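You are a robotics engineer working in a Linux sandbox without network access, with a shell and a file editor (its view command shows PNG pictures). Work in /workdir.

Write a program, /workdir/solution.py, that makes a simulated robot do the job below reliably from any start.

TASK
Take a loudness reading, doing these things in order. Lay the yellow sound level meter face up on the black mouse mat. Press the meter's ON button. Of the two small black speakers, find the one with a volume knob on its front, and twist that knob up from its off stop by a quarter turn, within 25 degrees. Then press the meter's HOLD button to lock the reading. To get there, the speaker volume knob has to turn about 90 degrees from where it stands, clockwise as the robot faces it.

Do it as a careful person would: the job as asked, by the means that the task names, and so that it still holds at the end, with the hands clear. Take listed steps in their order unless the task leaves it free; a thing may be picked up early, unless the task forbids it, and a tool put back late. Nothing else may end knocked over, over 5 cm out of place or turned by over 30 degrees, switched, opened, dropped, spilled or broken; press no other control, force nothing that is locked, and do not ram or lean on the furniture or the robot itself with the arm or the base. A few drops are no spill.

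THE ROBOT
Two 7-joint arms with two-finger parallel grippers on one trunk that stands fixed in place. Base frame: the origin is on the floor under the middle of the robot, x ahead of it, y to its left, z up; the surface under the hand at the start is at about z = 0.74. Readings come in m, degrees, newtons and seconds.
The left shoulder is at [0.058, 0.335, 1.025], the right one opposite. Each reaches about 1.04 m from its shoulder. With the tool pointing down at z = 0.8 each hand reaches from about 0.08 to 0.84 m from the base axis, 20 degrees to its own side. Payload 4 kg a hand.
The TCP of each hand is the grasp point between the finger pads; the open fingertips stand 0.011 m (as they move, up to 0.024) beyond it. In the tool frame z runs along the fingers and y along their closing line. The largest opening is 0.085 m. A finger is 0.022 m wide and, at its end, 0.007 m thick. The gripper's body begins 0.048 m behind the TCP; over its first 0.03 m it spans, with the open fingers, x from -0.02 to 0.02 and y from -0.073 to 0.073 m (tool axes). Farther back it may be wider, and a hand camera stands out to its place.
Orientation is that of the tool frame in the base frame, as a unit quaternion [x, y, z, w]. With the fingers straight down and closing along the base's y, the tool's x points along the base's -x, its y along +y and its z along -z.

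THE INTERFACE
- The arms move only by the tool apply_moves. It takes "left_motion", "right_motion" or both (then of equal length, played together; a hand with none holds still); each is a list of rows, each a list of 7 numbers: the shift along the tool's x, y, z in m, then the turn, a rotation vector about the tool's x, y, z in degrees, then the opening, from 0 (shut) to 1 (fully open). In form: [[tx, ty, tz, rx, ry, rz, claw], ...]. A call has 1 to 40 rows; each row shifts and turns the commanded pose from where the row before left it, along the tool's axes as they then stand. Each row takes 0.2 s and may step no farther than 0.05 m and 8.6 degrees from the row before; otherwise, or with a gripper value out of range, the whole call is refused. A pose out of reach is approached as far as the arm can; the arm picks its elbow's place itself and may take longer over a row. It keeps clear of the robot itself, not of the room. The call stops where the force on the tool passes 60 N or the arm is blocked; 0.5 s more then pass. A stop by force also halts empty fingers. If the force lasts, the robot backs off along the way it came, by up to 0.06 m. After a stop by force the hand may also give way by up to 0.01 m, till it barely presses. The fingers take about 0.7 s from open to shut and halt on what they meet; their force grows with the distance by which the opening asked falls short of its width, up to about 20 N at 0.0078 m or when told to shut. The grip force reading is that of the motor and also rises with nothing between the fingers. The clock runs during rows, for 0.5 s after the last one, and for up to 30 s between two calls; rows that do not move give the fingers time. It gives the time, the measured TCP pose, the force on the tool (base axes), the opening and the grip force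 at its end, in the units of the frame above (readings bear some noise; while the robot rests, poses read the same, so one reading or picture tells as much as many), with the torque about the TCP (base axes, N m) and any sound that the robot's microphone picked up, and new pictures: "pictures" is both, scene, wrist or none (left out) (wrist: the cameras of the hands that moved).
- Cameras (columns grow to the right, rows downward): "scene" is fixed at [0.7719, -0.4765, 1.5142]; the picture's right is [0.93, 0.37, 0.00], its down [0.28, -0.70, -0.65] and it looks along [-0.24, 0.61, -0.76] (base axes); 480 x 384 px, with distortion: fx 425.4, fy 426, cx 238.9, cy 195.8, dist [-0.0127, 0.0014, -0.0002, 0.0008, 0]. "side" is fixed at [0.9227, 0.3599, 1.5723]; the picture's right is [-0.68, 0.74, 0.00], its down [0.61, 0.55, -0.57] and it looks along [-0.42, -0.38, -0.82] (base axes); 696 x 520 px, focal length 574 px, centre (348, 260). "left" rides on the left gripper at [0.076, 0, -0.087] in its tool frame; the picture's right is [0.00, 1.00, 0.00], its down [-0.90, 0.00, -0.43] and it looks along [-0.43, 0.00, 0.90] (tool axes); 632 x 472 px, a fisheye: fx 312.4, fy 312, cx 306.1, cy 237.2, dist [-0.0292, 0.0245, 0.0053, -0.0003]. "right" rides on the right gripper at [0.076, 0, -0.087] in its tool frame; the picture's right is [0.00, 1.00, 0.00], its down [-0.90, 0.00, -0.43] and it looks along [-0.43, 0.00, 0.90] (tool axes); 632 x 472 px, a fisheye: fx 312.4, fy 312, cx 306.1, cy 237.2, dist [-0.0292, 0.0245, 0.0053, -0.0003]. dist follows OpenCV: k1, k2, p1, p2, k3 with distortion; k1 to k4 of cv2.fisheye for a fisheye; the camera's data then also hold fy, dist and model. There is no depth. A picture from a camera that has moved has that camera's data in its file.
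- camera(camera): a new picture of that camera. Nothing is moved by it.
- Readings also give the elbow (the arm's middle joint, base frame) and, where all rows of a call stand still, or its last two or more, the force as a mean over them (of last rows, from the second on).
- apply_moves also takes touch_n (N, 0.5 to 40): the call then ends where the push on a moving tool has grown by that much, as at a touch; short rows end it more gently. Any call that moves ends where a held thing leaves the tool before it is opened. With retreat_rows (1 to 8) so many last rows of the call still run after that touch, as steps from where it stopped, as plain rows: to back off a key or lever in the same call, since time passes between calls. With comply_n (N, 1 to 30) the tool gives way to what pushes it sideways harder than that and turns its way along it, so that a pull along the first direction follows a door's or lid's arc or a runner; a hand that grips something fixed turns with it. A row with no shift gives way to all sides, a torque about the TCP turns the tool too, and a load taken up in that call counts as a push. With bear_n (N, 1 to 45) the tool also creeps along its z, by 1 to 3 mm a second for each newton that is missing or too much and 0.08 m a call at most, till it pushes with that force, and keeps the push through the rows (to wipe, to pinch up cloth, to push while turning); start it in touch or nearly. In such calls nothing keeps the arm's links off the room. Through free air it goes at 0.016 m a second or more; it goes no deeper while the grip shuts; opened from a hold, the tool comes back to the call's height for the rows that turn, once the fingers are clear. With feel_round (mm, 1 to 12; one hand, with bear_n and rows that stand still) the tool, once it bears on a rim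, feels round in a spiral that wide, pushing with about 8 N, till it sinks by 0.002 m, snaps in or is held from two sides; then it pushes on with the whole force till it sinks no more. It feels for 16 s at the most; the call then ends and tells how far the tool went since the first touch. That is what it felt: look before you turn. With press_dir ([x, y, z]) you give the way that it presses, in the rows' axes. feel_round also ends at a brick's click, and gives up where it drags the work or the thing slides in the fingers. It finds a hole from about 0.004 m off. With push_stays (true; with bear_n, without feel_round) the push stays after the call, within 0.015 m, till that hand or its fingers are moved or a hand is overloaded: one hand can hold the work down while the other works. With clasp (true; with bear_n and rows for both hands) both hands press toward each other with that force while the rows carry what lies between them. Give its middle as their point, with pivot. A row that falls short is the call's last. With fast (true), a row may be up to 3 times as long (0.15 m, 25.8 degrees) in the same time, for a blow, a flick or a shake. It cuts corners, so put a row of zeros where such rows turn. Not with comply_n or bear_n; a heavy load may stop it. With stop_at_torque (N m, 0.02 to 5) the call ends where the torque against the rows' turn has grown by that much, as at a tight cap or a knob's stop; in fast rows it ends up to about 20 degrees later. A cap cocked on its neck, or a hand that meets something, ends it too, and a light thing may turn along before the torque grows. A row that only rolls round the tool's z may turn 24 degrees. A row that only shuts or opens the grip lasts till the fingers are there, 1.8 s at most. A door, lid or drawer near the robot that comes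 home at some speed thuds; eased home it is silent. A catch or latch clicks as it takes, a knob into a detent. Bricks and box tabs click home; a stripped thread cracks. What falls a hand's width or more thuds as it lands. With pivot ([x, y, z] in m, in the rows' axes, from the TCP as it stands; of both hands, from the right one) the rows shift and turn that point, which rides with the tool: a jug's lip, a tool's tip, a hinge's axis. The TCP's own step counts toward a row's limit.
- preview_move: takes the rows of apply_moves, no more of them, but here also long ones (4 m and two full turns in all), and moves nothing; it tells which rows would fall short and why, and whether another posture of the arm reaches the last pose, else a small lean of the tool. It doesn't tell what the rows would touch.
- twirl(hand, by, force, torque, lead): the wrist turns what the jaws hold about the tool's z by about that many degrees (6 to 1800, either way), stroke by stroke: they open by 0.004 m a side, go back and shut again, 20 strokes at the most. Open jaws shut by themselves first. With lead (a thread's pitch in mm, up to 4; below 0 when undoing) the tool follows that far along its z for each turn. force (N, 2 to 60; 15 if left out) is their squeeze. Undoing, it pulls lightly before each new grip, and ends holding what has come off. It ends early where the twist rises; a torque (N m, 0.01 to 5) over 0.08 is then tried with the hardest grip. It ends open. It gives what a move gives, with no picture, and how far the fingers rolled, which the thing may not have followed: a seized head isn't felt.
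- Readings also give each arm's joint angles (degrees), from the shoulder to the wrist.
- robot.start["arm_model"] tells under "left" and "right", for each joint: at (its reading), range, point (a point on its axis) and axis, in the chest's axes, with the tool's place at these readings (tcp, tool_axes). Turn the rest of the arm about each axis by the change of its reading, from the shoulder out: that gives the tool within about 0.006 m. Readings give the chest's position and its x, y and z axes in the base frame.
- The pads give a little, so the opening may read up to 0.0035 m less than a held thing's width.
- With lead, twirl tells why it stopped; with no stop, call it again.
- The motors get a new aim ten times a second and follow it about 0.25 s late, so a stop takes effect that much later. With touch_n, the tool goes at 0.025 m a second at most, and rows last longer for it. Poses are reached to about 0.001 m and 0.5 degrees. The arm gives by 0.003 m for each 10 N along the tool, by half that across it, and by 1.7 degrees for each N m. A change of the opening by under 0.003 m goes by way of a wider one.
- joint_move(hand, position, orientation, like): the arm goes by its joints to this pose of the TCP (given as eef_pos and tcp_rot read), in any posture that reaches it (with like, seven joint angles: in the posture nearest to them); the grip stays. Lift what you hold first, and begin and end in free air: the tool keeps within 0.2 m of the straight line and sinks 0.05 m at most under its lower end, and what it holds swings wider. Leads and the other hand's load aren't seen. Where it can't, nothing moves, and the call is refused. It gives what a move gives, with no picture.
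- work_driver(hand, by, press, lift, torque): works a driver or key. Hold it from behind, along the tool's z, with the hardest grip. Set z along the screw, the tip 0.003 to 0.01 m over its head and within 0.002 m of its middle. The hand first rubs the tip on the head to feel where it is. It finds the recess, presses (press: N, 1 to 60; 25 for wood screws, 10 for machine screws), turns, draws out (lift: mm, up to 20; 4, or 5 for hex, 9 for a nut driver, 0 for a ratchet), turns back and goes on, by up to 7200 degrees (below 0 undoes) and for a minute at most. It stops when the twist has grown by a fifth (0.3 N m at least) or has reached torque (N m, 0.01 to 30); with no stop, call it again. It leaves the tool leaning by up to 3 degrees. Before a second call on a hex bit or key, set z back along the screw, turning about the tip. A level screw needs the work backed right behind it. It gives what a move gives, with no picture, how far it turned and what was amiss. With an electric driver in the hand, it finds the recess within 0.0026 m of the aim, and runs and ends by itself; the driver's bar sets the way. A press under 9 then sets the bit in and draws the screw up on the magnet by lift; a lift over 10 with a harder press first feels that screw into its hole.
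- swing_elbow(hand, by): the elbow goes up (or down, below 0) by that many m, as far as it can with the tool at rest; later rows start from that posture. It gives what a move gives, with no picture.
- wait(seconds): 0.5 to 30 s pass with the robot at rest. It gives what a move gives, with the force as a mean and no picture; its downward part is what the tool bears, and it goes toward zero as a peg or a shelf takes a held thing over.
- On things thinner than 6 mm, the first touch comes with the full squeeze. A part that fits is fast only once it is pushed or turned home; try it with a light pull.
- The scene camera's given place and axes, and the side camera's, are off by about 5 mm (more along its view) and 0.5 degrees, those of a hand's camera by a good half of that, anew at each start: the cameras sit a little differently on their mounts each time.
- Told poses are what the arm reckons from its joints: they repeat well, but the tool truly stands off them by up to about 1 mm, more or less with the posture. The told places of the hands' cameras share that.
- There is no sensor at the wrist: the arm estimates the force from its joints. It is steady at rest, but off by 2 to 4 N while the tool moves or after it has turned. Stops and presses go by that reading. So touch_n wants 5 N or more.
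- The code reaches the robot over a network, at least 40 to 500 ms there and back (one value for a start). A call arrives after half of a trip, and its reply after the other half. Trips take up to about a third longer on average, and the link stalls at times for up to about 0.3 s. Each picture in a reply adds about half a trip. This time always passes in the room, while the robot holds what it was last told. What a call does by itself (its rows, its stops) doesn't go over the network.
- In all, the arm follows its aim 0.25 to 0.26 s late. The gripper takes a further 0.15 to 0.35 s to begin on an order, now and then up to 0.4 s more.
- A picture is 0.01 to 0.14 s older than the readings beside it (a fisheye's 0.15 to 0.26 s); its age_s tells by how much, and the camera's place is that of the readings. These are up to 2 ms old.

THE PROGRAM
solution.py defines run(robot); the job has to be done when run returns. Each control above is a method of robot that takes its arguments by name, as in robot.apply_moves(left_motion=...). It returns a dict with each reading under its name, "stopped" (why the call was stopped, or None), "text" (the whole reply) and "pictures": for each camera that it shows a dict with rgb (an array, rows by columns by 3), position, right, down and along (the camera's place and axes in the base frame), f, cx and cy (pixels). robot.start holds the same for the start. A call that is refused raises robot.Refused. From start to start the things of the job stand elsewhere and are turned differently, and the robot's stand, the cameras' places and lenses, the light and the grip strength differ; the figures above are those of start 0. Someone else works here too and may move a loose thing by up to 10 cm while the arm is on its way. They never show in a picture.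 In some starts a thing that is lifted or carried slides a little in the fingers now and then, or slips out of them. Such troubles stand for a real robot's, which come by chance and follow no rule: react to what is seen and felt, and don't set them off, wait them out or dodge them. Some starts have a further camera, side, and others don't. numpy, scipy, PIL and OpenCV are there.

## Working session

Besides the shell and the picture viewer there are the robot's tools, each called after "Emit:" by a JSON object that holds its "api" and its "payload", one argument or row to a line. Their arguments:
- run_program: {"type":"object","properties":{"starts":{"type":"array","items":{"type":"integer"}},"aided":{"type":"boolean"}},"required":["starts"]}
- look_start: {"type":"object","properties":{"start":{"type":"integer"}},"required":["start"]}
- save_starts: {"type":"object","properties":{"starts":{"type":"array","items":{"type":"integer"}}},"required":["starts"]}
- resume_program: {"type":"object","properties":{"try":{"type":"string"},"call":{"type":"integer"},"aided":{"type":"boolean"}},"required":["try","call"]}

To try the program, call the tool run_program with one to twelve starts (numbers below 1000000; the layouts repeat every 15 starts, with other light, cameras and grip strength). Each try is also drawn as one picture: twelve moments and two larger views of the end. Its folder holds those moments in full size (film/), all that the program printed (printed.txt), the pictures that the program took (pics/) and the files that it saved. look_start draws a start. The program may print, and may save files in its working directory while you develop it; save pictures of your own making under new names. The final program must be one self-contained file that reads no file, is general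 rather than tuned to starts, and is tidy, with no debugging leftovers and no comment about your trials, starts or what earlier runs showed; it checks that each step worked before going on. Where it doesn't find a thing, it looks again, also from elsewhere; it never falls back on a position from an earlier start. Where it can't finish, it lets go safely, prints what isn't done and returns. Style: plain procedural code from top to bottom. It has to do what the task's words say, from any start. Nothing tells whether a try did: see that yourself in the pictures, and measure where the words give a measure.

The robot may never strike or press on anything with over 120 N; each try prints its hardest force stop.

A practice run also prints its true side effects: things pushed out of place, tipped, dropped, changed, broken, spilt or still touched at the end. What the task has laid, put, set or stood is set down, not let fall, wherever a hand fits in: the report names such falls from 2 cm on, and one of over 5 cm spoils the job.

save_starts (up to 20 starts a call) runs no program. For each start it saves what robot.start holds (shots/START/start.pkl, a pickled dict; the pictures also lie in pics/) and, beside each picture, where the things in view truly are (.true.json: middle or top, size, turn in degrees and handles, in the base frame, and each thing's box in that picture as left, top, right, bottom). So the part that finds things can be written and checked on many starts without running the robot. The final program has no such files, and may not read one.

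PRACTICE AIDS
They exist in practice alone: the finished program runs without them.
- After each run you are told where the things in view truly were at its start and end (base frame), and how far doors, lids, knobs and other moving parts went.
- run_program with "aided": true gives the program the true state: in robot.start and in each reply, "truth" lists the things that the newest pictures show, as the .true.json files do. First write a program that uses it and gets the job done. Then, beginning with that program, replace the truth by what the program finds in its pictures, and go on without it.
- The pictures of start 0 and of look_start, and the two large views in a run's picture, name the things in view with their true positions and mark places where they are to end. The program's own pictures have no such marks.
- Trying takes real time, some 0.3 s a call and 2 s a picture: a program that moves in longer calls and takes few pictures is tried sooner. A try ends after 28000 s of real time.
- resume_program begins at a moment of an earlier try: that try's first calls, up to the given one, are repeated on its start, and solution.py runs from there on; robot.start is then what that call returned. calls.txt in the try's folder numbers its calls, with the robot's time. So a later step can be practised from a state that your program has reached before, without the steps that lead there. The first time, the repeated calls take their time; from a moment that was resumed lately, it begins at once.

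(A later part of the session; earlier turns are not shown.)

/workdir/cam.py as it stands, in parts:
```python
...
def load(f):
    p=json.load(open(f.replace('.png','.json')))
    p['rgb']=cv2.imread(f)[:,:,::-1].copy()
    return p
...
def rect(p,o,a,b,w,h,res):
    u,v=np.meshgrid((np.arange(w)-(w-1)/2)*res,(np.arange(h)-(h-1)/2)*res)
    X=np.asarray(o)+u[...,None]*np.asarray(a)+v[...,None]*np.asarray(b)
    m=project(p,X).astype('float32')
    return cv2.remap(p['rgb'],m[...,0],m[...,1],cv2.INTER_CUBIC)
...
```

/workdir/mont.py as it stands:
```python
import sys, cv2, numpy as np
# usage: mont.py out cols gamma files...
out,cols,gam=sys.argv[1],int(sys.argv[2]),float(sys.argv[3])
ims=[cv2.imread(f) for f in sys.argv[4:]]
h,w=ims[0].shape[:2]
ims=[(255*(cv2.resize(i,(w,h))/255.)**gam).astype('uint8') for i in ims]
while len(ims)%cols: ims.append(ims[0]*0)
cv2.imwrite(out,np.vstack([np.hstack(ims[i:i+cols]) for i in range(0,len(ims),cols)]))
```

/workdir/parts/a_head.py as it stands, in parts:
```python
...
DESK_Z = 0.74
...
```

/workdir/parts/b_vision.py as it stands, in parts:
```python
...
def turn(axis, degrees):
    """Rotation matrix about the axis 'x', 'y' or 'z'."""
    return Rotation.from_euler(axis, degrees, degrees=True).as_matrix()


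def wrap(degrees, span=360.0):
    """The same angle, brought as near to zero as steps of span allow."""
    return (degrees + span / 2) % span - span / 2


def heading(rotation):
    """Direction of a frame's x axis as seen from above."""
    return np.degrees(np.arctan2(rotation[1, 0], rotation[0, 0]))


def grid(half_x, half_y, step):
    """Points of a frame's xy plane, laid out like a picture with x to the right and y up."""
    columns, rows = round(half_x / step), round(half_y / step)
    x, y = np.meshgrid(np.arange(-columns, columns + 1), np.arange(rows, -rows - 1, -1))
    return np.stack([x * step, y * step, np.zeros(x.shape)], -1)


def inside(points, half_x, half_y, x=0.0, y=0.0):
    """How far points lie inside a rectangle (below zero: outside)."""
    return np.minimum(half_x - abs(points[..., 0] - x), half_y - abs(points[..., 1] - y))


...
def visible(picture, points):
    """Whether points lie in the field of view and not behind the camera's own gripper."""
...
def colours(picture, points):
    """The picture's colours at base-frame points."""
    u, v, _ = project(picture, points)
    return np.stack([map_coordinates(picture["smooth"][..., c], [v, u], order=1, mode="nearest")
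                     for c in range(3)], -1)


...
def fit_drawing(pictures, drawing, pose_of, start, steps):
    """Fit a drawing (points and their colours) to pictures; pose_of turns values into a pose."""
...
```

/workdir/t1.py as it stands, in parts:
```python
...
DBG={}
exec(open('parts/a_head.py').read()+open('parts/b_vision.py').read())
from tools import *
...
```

Emit:
{"api": "run_program", "payload": {
  "starts": [0],
  "aided": true
}}

```text
start 0: the program ran to its end; ended at 129 s after 87 calls; force stops 0; side effects: none; picture: runs/005_start0/film.png
truly, at the start (base frame, m): sound level meter middle [0.483, -0.058, 0.754], turned -179.0 degrees; mouse mat middle [0.661, 0.006, 0.741], turned -90.0 degrees; meter power button middle [0.483, -0.014, 0.769], slid to -0.0 (shut 0.0, open 0.001); speaker volume knob middle [0.923, 0.052, 0.782], turned to 0.0 degrees (shut 0.0, open 270.0); meter hold button middle [0.483, -0.042, 0.769], slid to -0.0 (shut 0.0, open 0.001); blue usb stick middle [0.515, -0.175, 0.744], turned 10.0 degrees; play button middle [0.634, -0.228, 0.755], slid to -0.0 (shut 0.0, open 0.001); player volume knob middle [0.63, -0.256, 0.759], turned to 200.0 degrees (shut 0.0, open 270.0); music player middle [0.66, -0.24, 0.747], turned -90.0 degrees; player lead mini plug middle [0.714, -0.224, 0.747], turned -90.0 degrees; computer mouse middle [0.35, -0.35, 0.759], turned -90.0 degrees; charging plug middle [0.751, -0.275, 0.743], turned 95.0 degrees; keyboard middle [0.565, 0.45, 0.753], turned -88.0 degrees; yellow patch lead middle [0.657, -0.443, 0.743]; player lead middle [0.82, -0.126, 0.742]; earbud cord middle [0.74, 0.204, 0.743]
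truly, at the end (base frame, m): sound level meter middle [0.621, -0.018, 0.757], turned -180.0 degrees; mouse mat middle [0.661, 0.006, 0.741], turned -90.0 degrees; meter power button middle [0.621, 0.027, 0.772], slid to -0.0 (shut 0.0, open 0.001); speaker volume knob middle [0.922, 0.051, 0.782], turned to 90.6 degrees (shut 0.0, open 270.0); meter hold button middle [0.621, -0.001, 0.772], slid to -0.0 (shut 0.0, open 0.001); blue usb stick middle [0.515, -0.175, 0.744], turned 10.0 degrees; right earbud middle [0.755, 0.154, 0.752], turned -90.0 degrees; play button middle [0.634, -0.228, 0.755], slid to -0.0 (shut 0.0, open 0.001); earbud cord middle [0.74, 0.204, 0.743]; music player middle [0.66, -0.24, 0.747], turned -90.0 degrees; player volume knob middle [0.63, -0.256, 0.759], turned to 200.0 degrees (shut 0.0, open 270.0); player lead mini plug middle [0.714, -0.224, 0.747], turned -90.0 degrees; player lead middle [0.82, -0.126, 0.742]; cord clip middle [0.773, 0.204, 0.744], turned -93.0 degrees; computer mouse middle [0.35, -0.35, 0.759], turned -90.0 degrees; player lead jack plug middle [0.864, -0.065, 0.745], turned 0.0 degrees
truly, parts that move: meter power button slides from 0 (shut) to 1 (open) mm: -0 at the start, -0 to -0 on the way, -0 at the end; speaker volume knob turns from 0 (shut) to 270 (open) degrees: 0 at the start, 0 to 90.6 on the way, 90.6 at the end; meter hold button slides from 0 (shut) to 1 (open) mm: -0 at the start, -0 to -0 on the way, -0 at the end; play button slides from 0 (shut) to 1 (open) mm: -0 at the start, -0 to -0 on the way, -0 at the end; player volume knob turns from 0 (shut) to 270 (open) degrees: 200 at the start, 200 to 200 on the way, 200 at the end; earbud power button slides from 0 (shut) to 1 (open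) mm: -0 at the start, -0 to -0 on the way, -0 at the end; lamp arm turns from 0 (shut) to 70 (open) degrees: 0 at the start, 0 to 0 on the way, 0 at the end; fourth mixer level knob turns from 0 (shut) to 270 (open) degrees: 145 at the start, 145 to 145 on the way, 145 at the end
 F=[1.0, -1.3, 0.9] q=[29, 76, 3, 60, -54, -36, 50] ["left joints allow a turn about the tool's z of: [360.0, -320.0]"]
[0.11, 0.32, 0.42]
   t=98.1 l [0.9023, 0.051, 0.7899] off 1.1mm 0.5 w=0.036 g=0.1 F=[0.2, -1.8, 0.5] q=[29, 77, 3, 60, -54, -36, 50] ["left joints allow a turn about the tool's z of: [360.0, -320.0]"]
   t=99.9 l [0.877, 0.0503, 0.7933] off 0.9mm 0.2 w=0.036 g=0.0 F=[0.4, -1.6, 2.5] q=[30, 74, 2, 67, -52, -39, 46] ["left joints allow a turn about the tool's z of: [360.0, -310.0]"]
[('speaker volume knob', 90.6, [0.922, 0.051, 0.782]), ('powered speaker', None, [0.955, 0.052, 0.804])]
   t=101.3 l [0.8728, 0.0525, 0.7946] off 0.5mm 0.4 w=0.036 g=0.2 F=[-0.3, -1.1, 1.4] q=[26, 73, -4, 70, -43, -41, 29] ["left joints allow a turn about the tool's z of: [360.0, -300.0]"]
   t=104.0 l [0.6595, 0.0497, 0.9591] off 1.1mm 0.0 w=0.036 g=0.0 F=[1.0, -1.4, 1.3] q=[35, 38, -9, 110, -59, -48, 34] ["left joints allow a turn about the tool's z of: [360.0, -280.0]"]
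   t=109.7 l [0.5997, 0.0499, 0.9601] off 0.3mm 0.2 w=0.036 g=0.0 F=[-0.4, 1.0, 1.1] q=[33, 33, 0, 81, 14, 50, -40] 
   t=111.2 l [0.5906, 0.0042, 0.8496] off 0.7mm 0.1 w=0.0848 g=0.1 F=[0.2, 0.4, -0.5] q=[39, 43, 3, 85, 16, 37, -49] ["left joints allow a turn about the tool's z of: [260.0, -180.0]"]
   mount left [ 74.2   0.3 -81.8] 0.4603174603174603
[0.6202928  0.00427437 0.7695    ] -90.00642464467954 0.9146346414122386
   t=114.1 l [0.6204, -0.0014, 0.8091] off 0.4mm 0.3 w=0.0 g=15.3 F=[-0.9, 0.8, -0.1] q=[38, 49, 4, 80, 16, 36, -48] ["left joints allow a turn about the tool's z of: [250.0, -180.0]"]
   t=115.3 l [0.6203, -0.0013, 0.809] off 0.2mm 0.1 w=0.0 g=15.5 F=[-0.8, 1.2, -0.1] q=[38, 49, 4, 80, 16, 36, -48] ["left joints allow a turn about the tool's z of: [250.0, -180.0]"]
   t=119.8 l [0.6198, -0.001, 0.813] off 9.0mm 0.4 w=0.0 g=15.4 F=[2.9, -1.1, -0.9] q=[38, 49, 4, 80, 16, 35, -48] ["left joints allow a turn about the tool's z of: [250.0, -180.0]", 'a touch in row 15; it went on from row 18', 'heard: click']
   t=121.0 l [0.5903, 0.0034, 0.8499] off 0.7mm 0.2 w=0.0 g=14.9 F=[1.4, 0.3, -0.3] q=[40, 43, 4, 85, 16, 38, -49] ["left joints allow a turn about the tool's z of: [260.0, -180.0]"]
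   t=122.9 l [0.5904, 0.0035, 0.8496] off 0.3mm 0.1 w=0.0848 g=0.0 F=[1.3, 0.7, -0.3] q=[40, 43, 4, 85, 16, 38, -49] ["left joints allow a turn about the tool's z of: [260.0, -180.0]"]
   mount left [ 74.6   0.2 -83.6] 0.46825396825396826
   mount left [ 73.7   0.4 -86.3] 0.3968253968253968
```

```bash
cd /workdir; sed -E 's/"left joints allow[^"]*",? ?//' runs/005_start0/printed.txt | cut -c1-210 | head -110; ls runs/005_start0/pics/*.png | xargs -n1 basename | tr '\n' ' '
```

```text
   mount right [ 77.    0.6 -89.9] 0.5714285714285714
   mount left [ 73.9   0.2 -83.8] 0.746031746031746
(array([0.66 , 0.004, 0.743]), array([[ 2.22044605e-16, -1.00000000e+00,  0.00000000e+00],
       [ 1.00000000e+00,  2.22044605e-16,  0.00000000e+00],
       [ 0.00000000e+00,  0.00000000e+00,  1.00000000e+00]])) (array([ 0.4850247 , -0.04268166,  0.7695    ]), array([[ 0.0174837 ,  0.99984715,  0.        ],
       [-0.99984715,  0.0174837 ,  0.        ],
       [ 0.        ,  0.        ,  1.        ]])) 0.9064450746827402
   t=9.0 r [0.3207, -0.4803, 1.0201] off 0.8mm 0.0 w=0.0851 g=0.1 F=[1.8, 0.7, -1.0] q=[-63, 2, -34, 110, 2, 68, 164] ["right joints allow a turn about the tool's z of: [340.0, -10.0]"]
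   t=11.2 l [0.4819, 0.1065, 0.9771] off 0.5mm 0.3 w=0.0851 g=0.1 F=[0.2, -0.7, 0.4] q=[4, 32, -28, 81, 5, 73, 103] []
   t=13.3 l [0.4858, -0.0707, 0.8804] off 0.7mm 0.3 w=0.0851 g=0.0 F=[-0.5, 1.6, 0.6] q=[24, 40, -19, 87, -5, 42, 56] []
dict_keys(['stopped', 'text', 'taken', 'truth', 'pictures'])
   mount left [ 74.1   0.2 -83.8] 0.5
[ 0.48312563 -0.03686755  0.7695    ] -89.23835890407653 0.9684287562259041
   t=16.0 l [0.4832, -0.037, 0.8081] off 0.2mm 0.3 w=0.0851 g=0.1 F=[-0.6, 0.6, 1.8] q=[19, 45, -20, 95, -5, 31, 61] []
   mount left [ 74.2   0.1 -84. ] 0.7222222222222222
   t=18.8 l [0.4835, -0.0369, 0.7679] off 0.4mm 0.4 w=0.0851 g=0.0 F=[-0.4, -0.2, -1.3] q=[19, 49, -20, 96, -4, 26, 62] []
   t=21.1 l [0.4834, -0.0368, 0.7679] off 0.1mm 0.1 w=0.0521 g=19.5 F=[0.2, -0.7, -0.8] q=[19, 49, -20, 96, -4, 26, 62] []
   t=22.8 l [0.4829, -0.0365, 0.7979] off 0.4mm 0.2 w=0.0521 g=20.2 F=[0.3, -0.5, -2.5] q=[20, 46, -19, 95, -6, 30, 62] []
   t=25.2 l [0.6198, 0.0038, 0.7973] off 0.8mm 0.5 w=0.0521 g=19.7 F=[0.1, -0.6, -2.4] q=[12, 57, -20, 70, -3, 48, 70] []
   t=29.5 l [0.6206, 0.0042, 0.771] off 6.0mm 0.3 w=0.0521 g=19.5 F=[1.4, 0.1, 1.2] q=[12, 59, -20, 70, -2, 45, 70] ["stopped in row 18 (left hand): the force on the tool changed by as much as was asked; the co
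   t=31.3 l [0.6206, 0.0042, 0.771] off 0.0mm 0.0 w=0.0851 g=0.2 F=[1.4, 0.2, 0.7] q=[12, 59, -20, 70, -2, 45, 70] []
   t=32.7 l [0.6203, 0.0041, 0.8512] off 0.4mm 0.3 w=0.0851 g=0.1 F=[-0.1, 1.0, 0.8] q=[12, 52, -20, 67, -3, 54, 68] []
   t=36.0 l [0.5004, 0.0041, 0.9805] off 0.6mm 0.3 w=0.0851 g=0.1 F=[1.0, -0.1, 0.0] q=[60, 26, 24, 90, 2, 50, -41] []
   mount left [ 74.1   0.3 -84. ] 0.9841269841269841
[0.66  0.004 0.743] {'mat': 0.9335945248603821}
   t=39.8 l [0.5901, 0.0036, 0.8499] off 0.4mm 0.2 w=0.0851 g=0.0 F=[-0.9, -0.6, 0.3] q=[49, 44, 21, 86, -4, 36, -33] []
   mount left [ 73.9   0.2 -82.2] 0.46825396825396826
[0.620728   0.00374753 0.7695    ] -89.98510476089045 0.9217175999198973
   t=42.5 l [0.6205, 0.0253, 0.8083] off 0.9mm 0.3 w=0.0 g=13.1 F=[1.3, -1.2, -0.4] q=[44, 48, 18, 84, -5, 32, -30] []
   t=43.7 l [0.6211, 0.0258, 0.8089] off 1.0mm 0.1 w=0.0 g=15.0 F=[1.5, -1.0, -0.2] q=[44, 48, 18, 84, -5, 32, -30] []
   t=48.4 l [0.6206, 0.0262, 0.8128] off 8.8mm 0.2 w=0.0 g=15.5 F=[-1.9, 1.9, 0.9] q=[44, 48, 18, 84, -5, 32, -30] ['a touch in row 16; it went on from row 18', 'heard: click']
   t=49.5 l [0.59, 0.0032, 0.8507] off 1.1mm 0.4 w=0.0 g=14.7 F=[-2.4, -0.7, -0.2] q=[50, 44, 21, 85, -4, 37, -34] []
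   t=51.9 l [0.5899, 0.0038, 0.8503] off 0.7mm 0.0 w=0.0851 g=0.0 F=[-1.5, 1.6, 0.7] q=[50, 44, 21, 85, -4, 37, -34] []
   mount left [ 74.2   0.3 -82.4] 0.48412698412698413
   t=54.1 l [0.5501, 0.1006, 0.9798] off 0.6mm 0.2 w=0.0851 g=0.0 F=[-1.5, 0.9, 0.8] q=[46, 24, 22, 94, 0, 46, -27] []
   t=59.9 l [0.62, 0.0499, 0.9602] off 0.2mm 0.2 w=0.0851 g=0.1 F=[-1.7, -2.6, 1.0] q=[36, 36, -12, 116, -61, -53, 32] 
   mount left [ 79.4   3.3 -91.2] 0.46825396825396826
   t=62.3 l [0.7873, 0.0532, 0.8641] off 1.8mm 0.4 w=0.0851 g=0.1 F=[-1.3, -1.1, 0.4] q=[27, 57, -8, 89, -50, -43, 33] []
   mount left [ 80.1   3.2 -91.2] 0.5873015873015873
   t=64.0 l [0.8285, 0.111, 0.8267] off 1.2mm 0.4 w=0.0851 g=0.1 F=[-1.1, -1.7, 2.0] q=[20, 64, -7, 88, -33, -48, 22] []
   mount left [ 74.2   0.4 -83.7] 0.6904761904761905
   t=65.9 l [0.8298, 0.0117, 0.8267] off 1.0mm 0.2 w=0.0851 g=0.1 F=[-1.2, -0.8, 0.5] q=[30, 68, -7, 76, -49, -46, 34] []
   mount left [ 74.4   0.4 -83.5] 0.6746031746031746
   t=68.1 l [0.8458, 0.0529, 0.8466] off 1.1mm 0.3 w=0.0851 g=0.0 F=[-1.4, -0.3, -0.6] q=[21, 61, -12, 67, -95, -27, 86] []
   mount left [ 74.1   0.3 -84.2] 0.8333333333333334
   t=69.5 l [0.8743, 0.0512, 0.8164] off 0.9mm 0.1 w=0.0851 g=0.0 F=[-2.1, -1.1, 0.0] q=[24, 66, -5, 64, -82, -24, 70] []
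   mount left [ 74.2   0.3 -83.6] 0.746031746031746
   t=71.5 l [0.8658, 0.0921, 0.8022] off 0.9mm 0.2 w=0.0851 g=0.0 F=[-2.5, -1.8, 0.6] q=[20, 70, -8, 77, -36, -44, 26] []
   mount left [ 74.1   0.5 -83.5] 0.6111111111111112
   t=73.3 l [0.8666, 0.0219, 0.8028] off 0.3mm 0.2 w=0.0851 g=0.0 F=[-2.3, -1.3, 0.5] q=[27, 73, -7, 68, -48, -42, 35] []
   mount left [ 74.4   0.4 -83.6] 0.6507936507936508
   t=74.7 l [0.8764, 0.0531, 0.7993] off 1.2mm 0.2 w=0.0851 g=0.1 F=[-0.9, -1.6, 0.5] q=[24, 73, -6, 70, -43, -41, 32] []
   mount left [ 74.    0.4 -83.7] 0.6746031746031746
   t=76.7 l [0.8778, 0.0537, 0.7932] off 0.7mm 0.4 w=0.036 g=0.1 F=[-1.6, -1.1, 1.8] q=[15, 75, -20, 72, -27, -46, 3] []
   t=79.4 l [0.9025, 0.0547, 0.7891] off 0.4mm 0.2 w=0.036 g=0.1 F=[-0.3, 0.8, -1.3] q=[15, 77, -20, 66, -27, -42, 4] []
   t=81.2 l [0.9025, 0.0548, 0.789] off 0.1mm 0.0 w=0.0231 g=19.9 F=[-0.2, 0.8, -0.9] q=[15, 77, -20, 66, -27, -42, 4] []
   t=83.7 l [0.9026, 0.0509, 0.7899] off 0.3mm 0.3 w=0.0231 g=19.6 F=[0.8, 0.3, -2.4] q=[29, 76, 1, 60, -54, -36, 51] []
[0.05, -0.07, 0.1]
   t=85.4 l [0.9026, 0.0509, 0.7899] off 0.0mm 0.5 w=0.036 g=0.1 F=[0.5, -0.7, -0.1] q=[29, 76, 2, 60, -55, -36, 52] []
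   t=87.4 l [0.8777, 0.0509, 0.7937] off 0.2mm 0.4 w=0.036 g=0.0 F=[0.2, -1.7, -2.8] q=[30, 74, 1, 67, -51, -40, 46] []
[('speaker volume knob', 45.4, [0.922, 0.051, 0.782]), ('powered speaker', None, [0.956, 0.052, 0.804])]
   t=89.6 l [0.8772, 0.055, 0.7928] off 0.8mm 0.4 w=0.036 g=0.0 F=[0.3, 0.7, -2.2] q=[16, 75, -18, 72, -27, -46, 1] []
   t=92.3 l [0.9029, 0.0534, 0.789] off 1.2mm 0.1 w=0.036 g=0.0 F=[0.1, 1.4, 0.5] q=[16, 77, -17, 66, -28, -41, 3] []
   t=93.9 l [0.9027, 0.0535, 0.7889] off 0.2mm 0.1 w=0.0231 g=19.8 F=[-0.5, 1.5, 0.6] q=[16, 77, -17, 66, -28, -41, 3] []
   t=96.4 l [0.9026, 0.0519, 0.7894] off 1.2mm 0.4 w=0.0231 g=20.4 F=[1.0, -1.3, 0.9] q=[29, 76, 3, 60, -54, -36, 50] []
[0.11, 0.32, 0.42]
   t=98.1 l [0.9023, 0.051, 0.7899] off 1.1mm 0.5 w=0.036 g=0.1 F=[0.2, -1.8, 0.5] q=[29, 77, 3, 60, -54, -36, 50] []
   t=99.9 l [0.877, 0.0503, 0.7933] off 0.9mm 0.2 w=0.036 g=0.0 F=[0.4, -1.6, 2.5] q=[30, 74, 2, 67, -52, -39, 46] []
[('speaker volume knob', 90.6, [0.922, 0.051, 0.782]), ('powered speaker', None, [0.955, 0.052, 0.804])]
   t=101.3 l [0.8728, 0.0525, 0.7946] off 0.5mm 0.4 w=0.036 g=0.2 F=[-0.3, -1.1, 1.4] q=[26, 73, -4, 70, -43, -41, 29] []
   t=104.0 l [0.6595, 0.0497, 0.9591] off 1.1mm 0.0 w=0.036 g=0.0 F=[1.0, -1.4, 1.3] q=[35, 38, -9, 110, -59, -48, 34] []
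   t=109.7 l [0.5997, 0.0499, 0.9601] off 0.3mm 0.2 w=0.036 g=0.0 F=[-0.4, 1.0, 1.1] q=[33, 33, 0, 81, 14, 50, -40] 
   t=111.2 l [0.5906, 0.0042, 0.8496] off 0.7mm 0.1 w=0.0848 g=0.1 F=[0.2, 0.4, -0.5] q=[39, 43, 3, 85, 16, 37, -49] []
   mount left [ 74.2   0.3 -81.8] 0.4603174603174603
[0.6202928  0.00427437 0.7695    ] -90.00642464467954 0.9146346414122386
   t=114.1 l [0.6204, -0.0014, 0.8091] off 0.4mm 0.3 w=0.0 g=15.3 F=[-0.9, 0.8, -0.1] q=[38, 49, 4, 80, 16, 36, -48] []
   t=115.3 l [0.6203, -0.0013, 0.809] off 0.2mm 0.1 w=0.0 g=15.5 F=[-0.8, 1.2, -0.1] q=[38, 49, 4, 80, 16, 36, -48] []
   t=119.8 l [0.6198, -0.001, 0.813] off 9.0mm 0.4 w=0.0 g=15.4 F=[2.9, -1.1, -0.9] q=[38, 49, 4, 80, 16, 35, -48] ['a touch in row 15; it went on from row 18', 'heard: click']
   t=121.0 l [0.5903, 0.0034, 0.8499] off 0.7mm 0.2 w=0.0 g=14.9 F=[1.4, 0.3, -0.3] q=[40, 43, 4, 85, 16, 38, -49] []
   t=122.9 l [0.5904, 0.0035, 0.8496] off 0.3mm 0.1 w=0.0848 g=0.0 F=[1.3, 0.7, -0.3] q=[40, 43, 4, 85, 16, 38, -49] []
   mount left [ 74.6   0.2 -83.6] 0.46825396825396826
   mount left [ 73.7   0.4 -86.3] 0.3968253968253968
000_left.png 000_right.png 000_scene.png 000_side.png 005_left.png 006_left.png 009_left.png 013_left.png 015_left.png 017_left.png 018_scene.png 024_left.png 027_left.png 030_left.png 035_left.png 040_left.png 042_left.png 044_left.png 047_left.png 049_left.png 051_left.png 054_left.png 056_left.png 058_left.png 061_left.png 063_left.png 065_left.png 068_left.png 069_side.png 072_left.png 075_left.png 077_left.png 079_left.png 082_left.png 083_side.png 086_left.png 088_left.png 094_left.png 097_left.png 102_left.png 105_left.png 
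```

View /workdir/runs/005_start0/film.png

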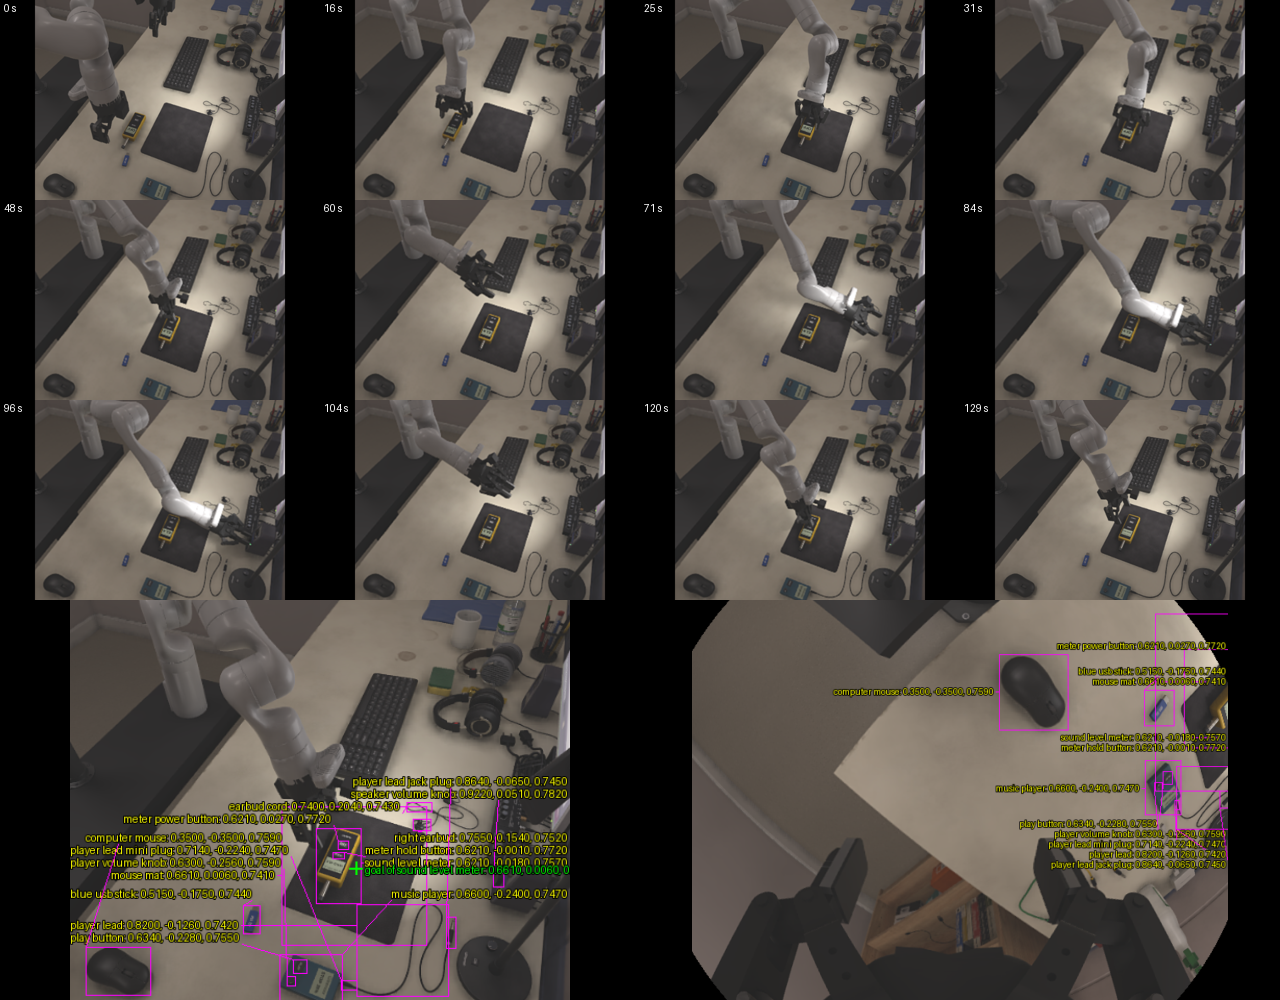

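```bash
cd /workdir; python3 -c "
from cam import *
out=[]
for n in ['027','035','094','102','105']:
    p=load(f'runs/005_start0/pics/{n}_left.png'); p['position']=np.array(p['position'])+[-0.003,0,-0.002]
    i=rect(p,[0.621,0.004,0.771],[-1,0,0],[0,1,0],320,660,0.0002); i=(255*(i/255.)**0.7).astype('uint8')
    out.append(i[:,:,::-1])
cv2.imwrite('v/a.jpg',np.hstack(out))
"; P=runs/005_start0/pics; python3 mont.py v/b.jpg 3 0.65 $P/024_left.png $P/040_left.png $P/061_left.png $P/065_left.png $P/068_left.png $P/088_left.png
```

```text
(no output)
```

View /workdir/v/a.jpg

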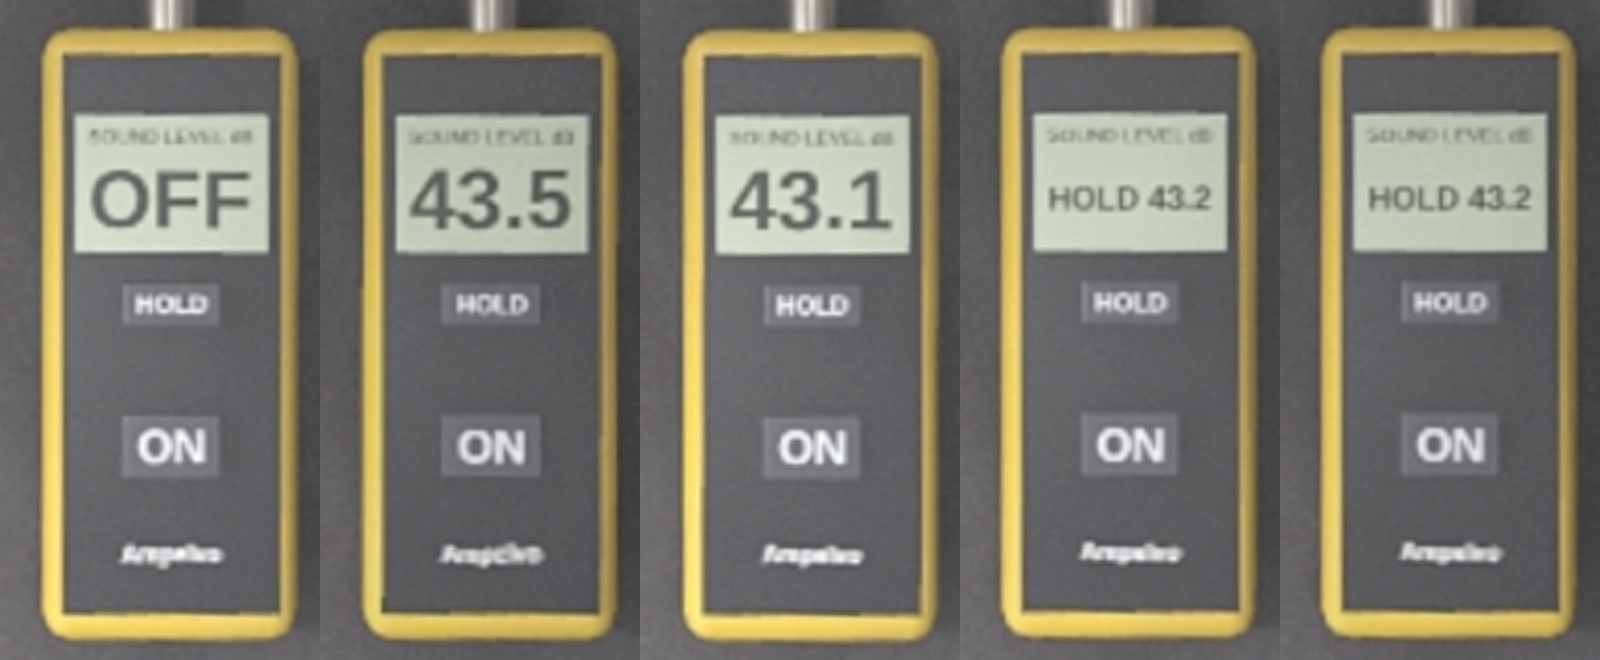

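View /workdir/v/b.jpg

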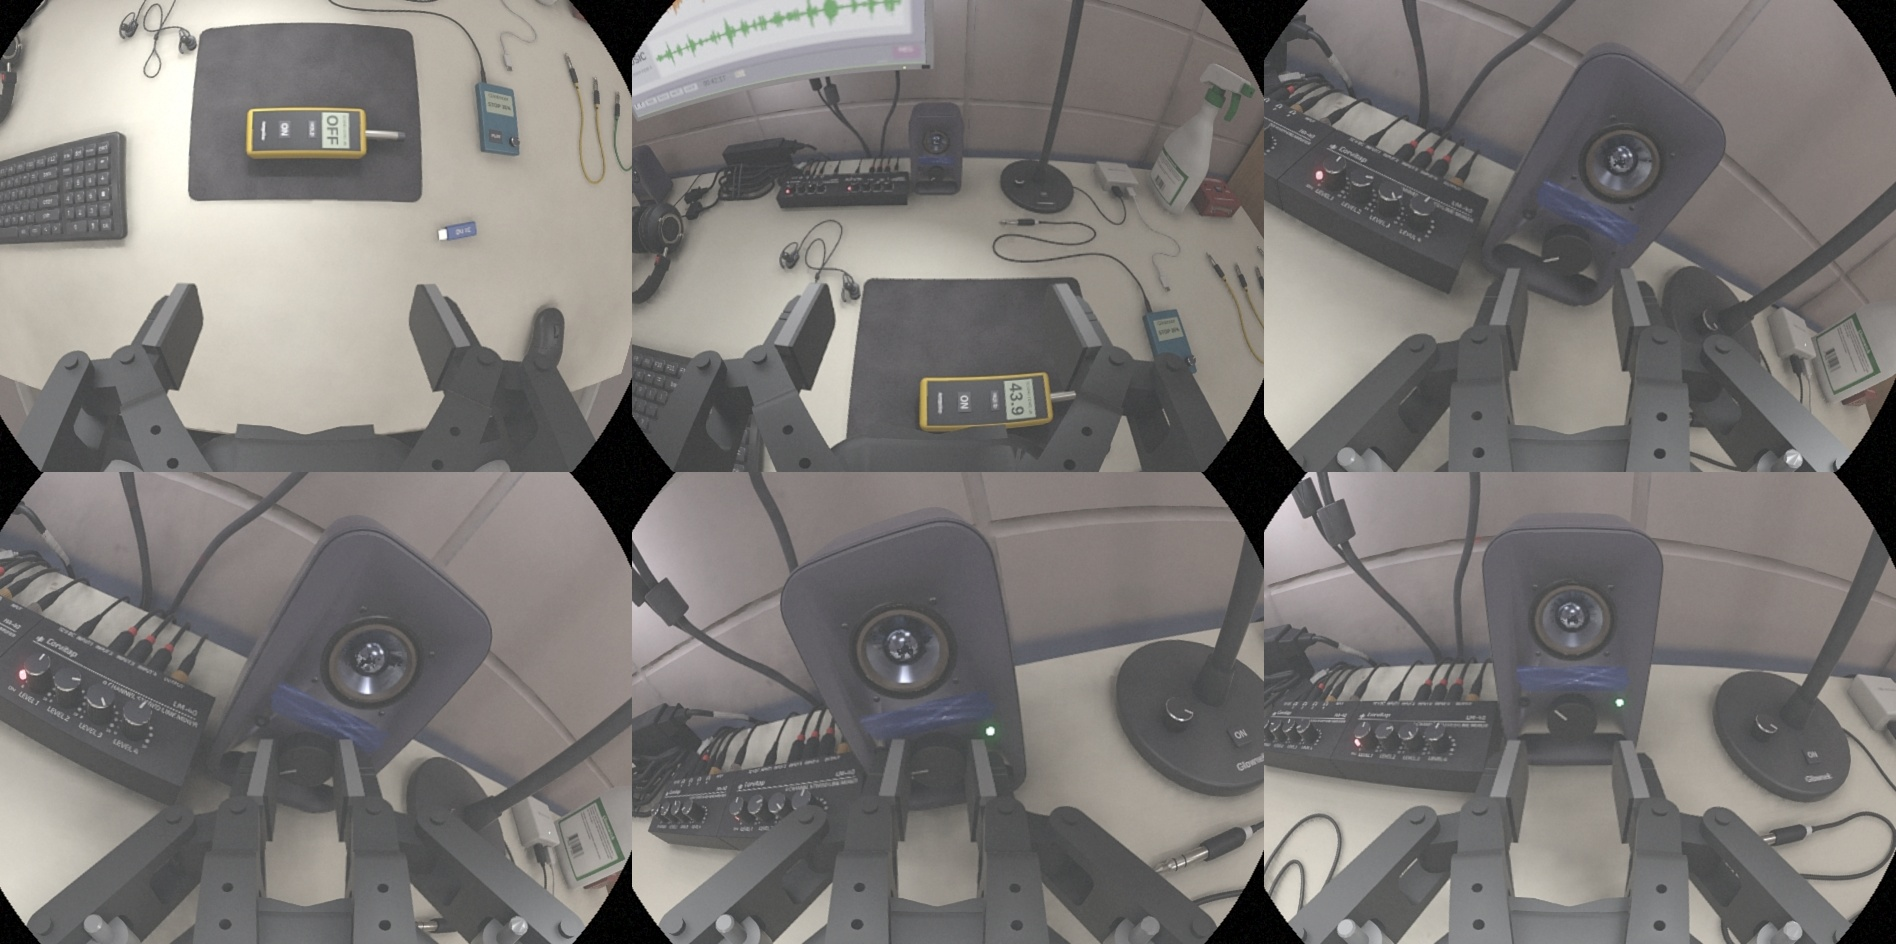

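```bash
cd /workdir; cat > sp1.py <<'E'
from cam import *
from scipy.ndimage import gaussian_filter
X=np.array([0,-1,0.]);Y=np.array([0.15,0,0.9887]);Z=np.array([-0.9887,0,0.15])
k=np.array([0.923,0.052,0.782])
def corr(p,d):
    r,dn,al=[np.array(p[a]) for a in('right','down','along')]
    tx=-0.9026*dn-0.4305*al; tz=-0.4305*dn+0.9026*al
    p['position']=np.array(p['position'])+tx*d[0]+r*d[1]+tz*d[2]; return p
P=[corr(load(f'runs/005_start0/pics/{n}_left.png'),[-0.0022,0.0003,0.0026]) for n in ['044','047','049','051','054','056','058','061']]
if __name__=='__main__':
  for name,(x,y,w,h) in dict(ring=(0,0.052,0.04,0.04),ringtop=(0,0.067,0.02,0.008),tape=(0,0.023,0.054,0.018),pointer=(-0.006,-0.006,0.012,0.012),jack=(-0.022,0.011,0.008,0.008),top=(0,0.088,0.07,0.014),right=(0.034,0.05,0.008,0.05),port=(0,-0.012,0.06,0.012),screw=(0.014,0.036,0.005,0.005)).items():
    res=[]
    for z in np.arange(-0.02,0.016,0.0005):
        I=np.array([rect(p,k+x*X+y*Y+z*Z,X,-Y,int(w/0.0004),int(h/0.0004),0.0004).astype(float) for p in P])
        I=gaussian_filter(I,(0,1,1,0)); I-=I.mean((1,2),keepdims=True); I/=np.sqrt((I**2).sum((1,2,3),keepdims=True))
        res.append(((I.mean(0)**2).sum(),z))
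    print(name,np.round(max(res),4))
  out=[]
  for z in (0.004,-0.005):
    I=np.mean([rect(p,k+0.03*Y+z*Z,X,-Y,640,1000,0.00014).astype(float) for p in P[3:]],0)
    i=(255*np.clip(I/110.,0,1)**0.8).astype('uint8')
    for u in range(-4,5):
        for v in range(-3,10): cv2.circle(i,(int(319.5+u*0.01/0.00014),int(499.5-(v*0.01-0.03)/0.00014)),3 if u==0 or v==0 else 1,(255,0,0),-1)
    out.append(i[:,:,::-1])
  cv2.imwrite('v/a.jpg',np.hstack(out))
E
python3 sp1.py
```

```text
ring [ 0.5361 -0.0075]
ringtop [ 0.7756 -0.02  ]
tape [ 0.8272 -0.0045]
pointer [0.882 0.015]
jack [ 0.7542 -0.003 ]
top [ 0.5415 -0.004 ]
right [ 0.6148 -0.007 ]
port [ 0.7112 -0.011 ]
screw [ 0.8704 -0.0045]
```

View /workdir/v/a.jpg

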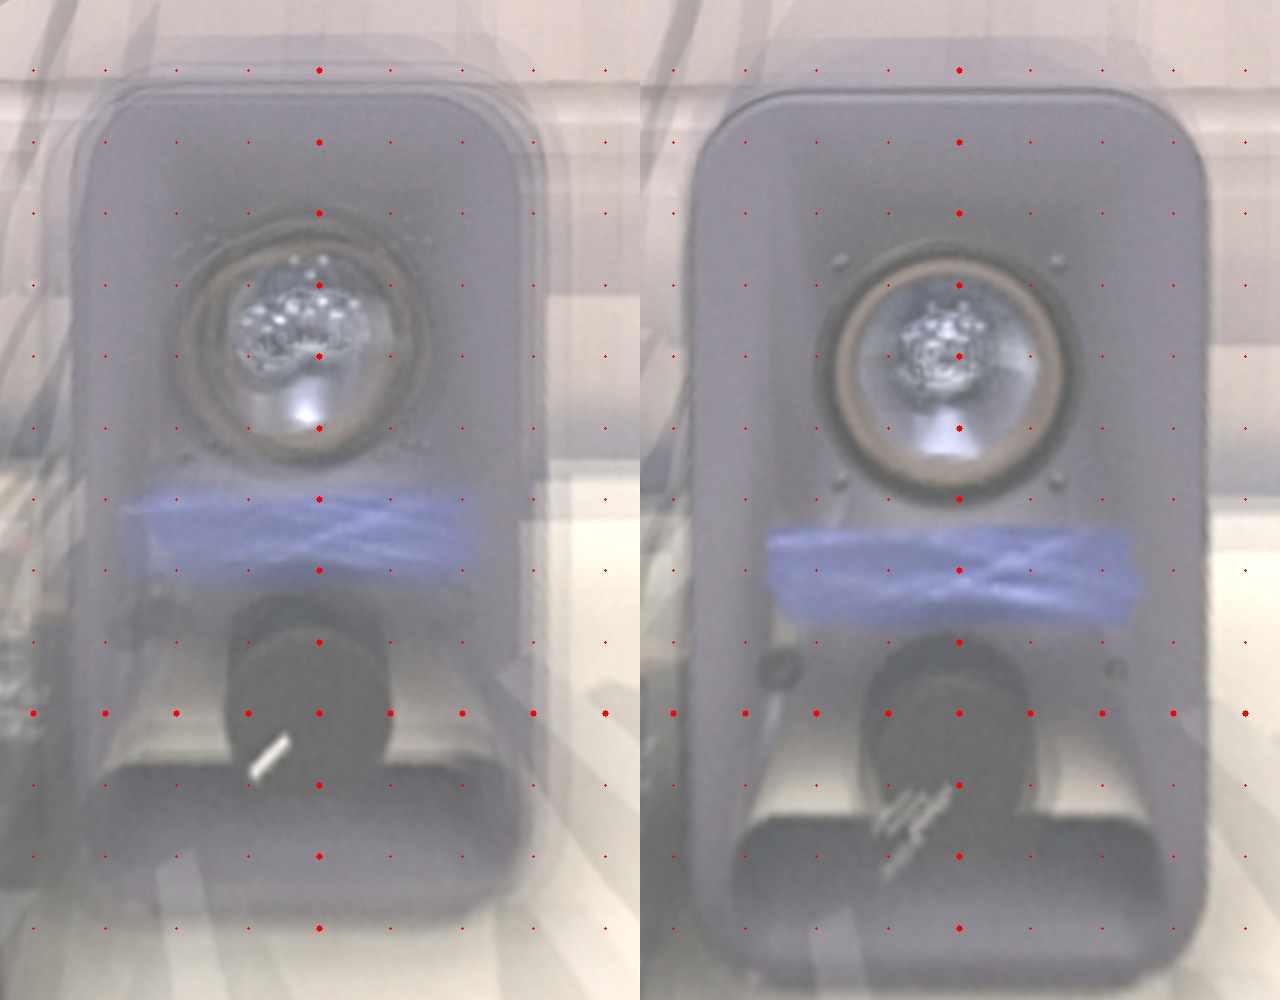

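```bash
cd /workdir; cat >> parts/a_head.py <<'E'
# The speaker: its frame lies in the middle of the knob's face, x to the right, z out of it.
SPEAKER_LEAN = 8.6
KNOB_Z = DESK_Z + 0.043
KNOB_WIDTH = 0.023
KNOB_DEPTH = 0.009

E
cat > parts/b2_speaker.py <<'E'

# ---------------------------------------------------------------- finding the speaker's knob

def standing(values):
    """Pose of the speaker's knob from x, y, z and the yaw by which it is turned from the robot."""
    return np.array(values[:3]), turn("z", values[3] - 90) @ turn("x", 90 - SPEAKER_LEAN)


def speaker_paint(points):
    """Colours of the speaker's front: case, driver, blue tape and knob, before a lighter wall."""
    x, y = points[..., 0], points[..., 1]
    case = 0.016 - np.hypot(np.maximum(abs(x) - 0.020, 0), np.maximum(abs(y - 0.024) - 0.0465, 0))
    driver = np.hypot(x, y - 0.0472)
    paint = np.zeros(points.shape) + [85.0, 76.0, 76.0]
    for depth, colour in ((case, [56, 53, 60]),
                          (0.0187 - driver, [34, 34, 34]),
                          (0.0162 - driver, [60, 54, 50]),
                          (inside(points, 0.0258, 0.0066, 0.0003, 0.0187), [48, 52, 84]),
                          (KNOB_WIDTH / 2 - np.hypot(x, y), [32, 32, 32])):
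        paint += np.clip(0.5 + depth / 0.001, 0, 1)[..., None] * (colour - paint)
    return paint


def speaker_drawing():
    """The parts of the speaker's front that look the same from all sides."""
    points = (grid(0.039, 0.042, 0.0007) + [0, 0.042, -KNOB_DEPTH]).reshape(-1, 3)
    x, y = points[:, 0], points[:, 1]
    driver = np.hypot(x, y - 0.0472)
    keep = (((driver > 0.014) & (driver < 0.022))
            | (inside(points, 0.029, 0.0095, 0, 0.019) > 0)
            | (abs(np.hypot(x, y) - 0.012) < 0.004) & (y > 0.003)
            | ((abs(x) > 0.033) & (y > 0.05) & (y < 0.074)))
    return points[keep], speaker_paint(points[keep])


def search_speaker(picture):
    """Rough place of the knob: the speaker's front is sought on upright planes across the desk."""
    step = 0.002
    front = grid(0.04, 0.046, step) + [0, 0.034, 0]
    template = speaker_paint(front).astype(np.float32)
    plane = grid(0.5, 0.06, step) + [0, 0.034, -KNOB_DEPTH]
    best = (0.0, None)
    for x in np.arange(picture["position"][0] + 0.1, 1.15, 0.015):
        position, rotation = standing([x, picture["position"][1], KNOB_Z, 0])
        points = position + plane @ rotation.T
        view = colours(picture, points)
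        scores = cv2.matchTemplate(tinted(view), tinted(template), cv2.TM_CCOEFF_NORMED)
        rows, columns = (np.array(template.shape[:2]) - 1) // 2
        middles = points[rows:-rows, columns:-columns]
        scores *= visible(picture, middles)
        at = np.unravel_index(scores.argmax(), scores.shape)
        if scores[at] > best[0]:
            best = (scores[at], middles[at] + rotation @ [0, -0.034, KNOB_DEPTH])
    DBG["search"] = best[0]
    return best[1]


def tinted(view):
    """Brightness and blueness, each as a ratio, so that lamp light does not outweigh the tape."""
    red, green, blue = np.log(np.moveaxis(view, -1, 0) + 10)
    return np.dstack([(red + green) / 2, 2 * blue - red - green]).astype(np.float32)


def fit_speaker(pictures, knob):
    """Pose of the knob fitted to pictures from a first guess, and how well it fits."""
    start = [*knob[0], heading(knob[1]) + 90]
    return fit_drawing(pictures, speaker_drawing(), standing, start, [0.003, 0.002, 0.002, 4])


def read_pointer(picture, knob):
    """Where the knob's white mark points, clockwise from straight up. None if there is none."""
    angles = np.arange(0.0, 360.0, 1.5)
    spokes = np.stack([np.sin(np.radians(angles)), np.cos(np.radians(angles)), 0 * angles], -1)
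    points = knob[0] + (np.linspace(0.0055, 0.0095, 7)[:, None, None] * spokes) @ knob[1].T
    grey = colours(picture, points).mean(2)
    light = np.maximum(grey - np.median(grey, axis=1, keepdims=True), 0).mean(0)
    off = wrap(angles - angles[light.argmax()])
    mark = abs(off) < 20
    DBG["pointer"] = (light.max(), light[~mark].max(), np.median(grey))
    if light.max() < max(3.0, 2 * light[~mark].max()) or not visible(picture, points).all():
        return None
    return wrap(angles[light.argmax()] + np.average(off[mark], weights=light[mark] ** 2))
E
cat > dev.py <<'E'
import time,sys,json,glob,re,pickle
DBG={}
for f in ['a_head','b_vision','b2_speaker']: exec(open(f'/workdir/parts/{f}.py').read())
np.set_printoptions(precision=1,suppress=True,linewidth=170)
def loadpic(f,mount=None,width=0.085):
    p=json.load(open(f.replace('.png','.json'))); p['rgb']=cv2.imread(f)[:,:,::-1].copy()
    p['smooth']=cv2.GaussianBlur(p['rgb'].astype(np.float32),(0,0),0.8)
    for k in ('position','right','down','along'): p[k]=np.array(p[k])
    if p.get('model')=='fisheye':
        R=np.array([-0.9026*p['down']-0.4305*p['along'],p['right'],-0.4305*p['down']+0.9026*p['along']]).T
        t=p['position']-R@[0.0763,0,-0.0866]; p['tool']=(t,R); p['width']=width
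        if mount is not None: p['position']=t+R@mount
    return p
E
cat > t2.py <<'E'
from dev import *
M=np.array([74.1,0.3,-84.0])*1e-3
k0=np.array([0.923,0.052,0.782])+standing([0,0,0,0])[1][:,2]*0.004
tcp=dict(zip(['040','042','044','047','049','051','054','056','058','061','072','075','086','088'],[[0.62, 0.0499, 0.9602],[0.7873, 0.0532, 0.8641],[0.8285, 0.111, 0.8267],[0.8298, 0.0117, 0.8267],[0.8458, 0.0529, 0.8466],[0.8743, 0.0512, 0.8164],[0.8658, 0.0921, 0.8022],[0.8666, 0.0219, 0.8028],[0.8764, 0.0531, 0.7993],[0.8778, 0.0537, 0.7932],[0.8777, 0.0509, 0.7937],[0.8772, 0.055, 0.7928],[0.877, 0.0503, 0.7933],[0.8728, 0.0525, 0.7946]]))
for n in tcp:
    p=loadpic(f'runs/005_start0/pics/{n}_left.png',M,0.085 if n<'06' else 0.036)
    t=time.time(); s=search_speaker(p); t1=time.time()
    k,q=fit_speaker([p],standing([*s,0]))
    print(n,(s-k0)*1e3,f"{DBG['search']:.2f}",(k[0]-k0)*1e3,'via tcp',(k[0]-k0+tcp[n]-p['tool'][0])*1e3,f'yaw {heading(k[1])+90:.1f} q {q:.2f}',read_pointer(p,k),np.array(DBG['pointer']),f'{t1-t:.1f} {time.time()-t1:.1f}')
E
python3 t2.py
```

```text
040 [-3.7  0.   4.4] 0.77 [-5.9  1.4  6.5] via tcp [-5.5  0.9  6.7] yaw -2.8 q 0.85 -145.85988841481122 [16.8  5.9 36. ] 1.0 0.2
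042 [-1.9  1.4  2.4] 0.74 [-1.1  1.1  1.6] via tcp [-0.6  0.5  1.5] yaw -0.2 q 0.87 -140.41968654732693 [43.1  2.3 43.4] 0.7 0.1
044 [1.  3.4 0.4] 0.76 [-1.7  3.8  1.7] via tcp [-1.6  3.1  1.8] yaw -0.8 q 0.84 -145.00390299434844 [45.9  4.  39.6] 0.6 0.1
047 [ 2.1 -0.1  0.4] 0.69 [0.3 1.4 0.7] via tcp [0.6 0.6 0.6] yaw -2.3 q 0.80 -140.21363277230228 [51.3  0.9 42.8] 0.6 0.2
049 [  7.9  -0.4 -11.5] 0.66 [ 3.1  0.5 -4.5] via tcp [ 3.3 -0.2 -4.5] yaw 1.0 q 0.73 -149.79449614471787 [27.5  0.9 40.5] 0.5 0.3
051 [  30.7 -116.4   14.2] 0.38 [ 41.8 -94.6  26.7] via tcp [ 42.1 -95.3  26.6] yaw -0.1 q 0.19 None [63.2 61.8 59.2] 0.5 0.4
054 [-6.6  4.3  6.3] 0.72 [-2.   2.7  1.6] via tcp [-1.8  2.1  1.8] yaw -0.8 q 0.85 -142.7583632680272 [42.9  0.8 37.7] 0.5 0.2
056 [-5.4  0.3  6.3] 0.68 [-1.4  0.   2.1] via tcp [-1.1 -0.5  2.2] yaw 1.6 q 0.81 -132.6943171480865 [47.8  1.  35.3] 0.5 0.2
058 [ 3.5  1.8 -1.6] 0.72 [-0.1  1.5  1.4] via tcp [-0.   0.7  1.3] yaw -0.1 q 0.86 -140.99139304313326 [52.7  1.  44.8] 0.5 0.2
061 [2.6 2.2 0.4] 0.74 [-0.9  3.   1.3] via tcp [-0.6  2.1  1.6] yaw -0.5 q 0.83 -144.4486227302641 [48.4  0.6 36.3] 0.6 0.2
072 [ 3.8  0.8 -1.6] 0.68 [-1.9 -0.4  1.9] via tcp [-1.4 -1.   1.9] yaw 1.3 q 0.80 -94.772715696999 [43.2  0.7 38.4] 0.6 0.2
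075 [ 2.  -0.5  0.4] 0.74 [-1.2  0.9  1.8] via tcp [-0.9  0.3  1.6] yaw -0.2 q 0.83 -97.18364672987803 [48.1  1.1 41.9] 0.6 0.2
086 [ 3.3  1.3 -1.6] 0.68 [-2.  -0.4  1.5] via tcp [-1.7 -1.1  1.9] yaw 1.2 q 0.81 -51.577847639734216 [51.   1.  43.5] 0.6 0.2
088 [ 0.  -0.6  0.4] 0.72 [-1.3  0.2  1. ] via tcp [-0.9 -0.5  0.9] yaw 0.4 q 0.85 -50.30557972044659 [50.4  0.8 42.9] 0.5 0.2
```

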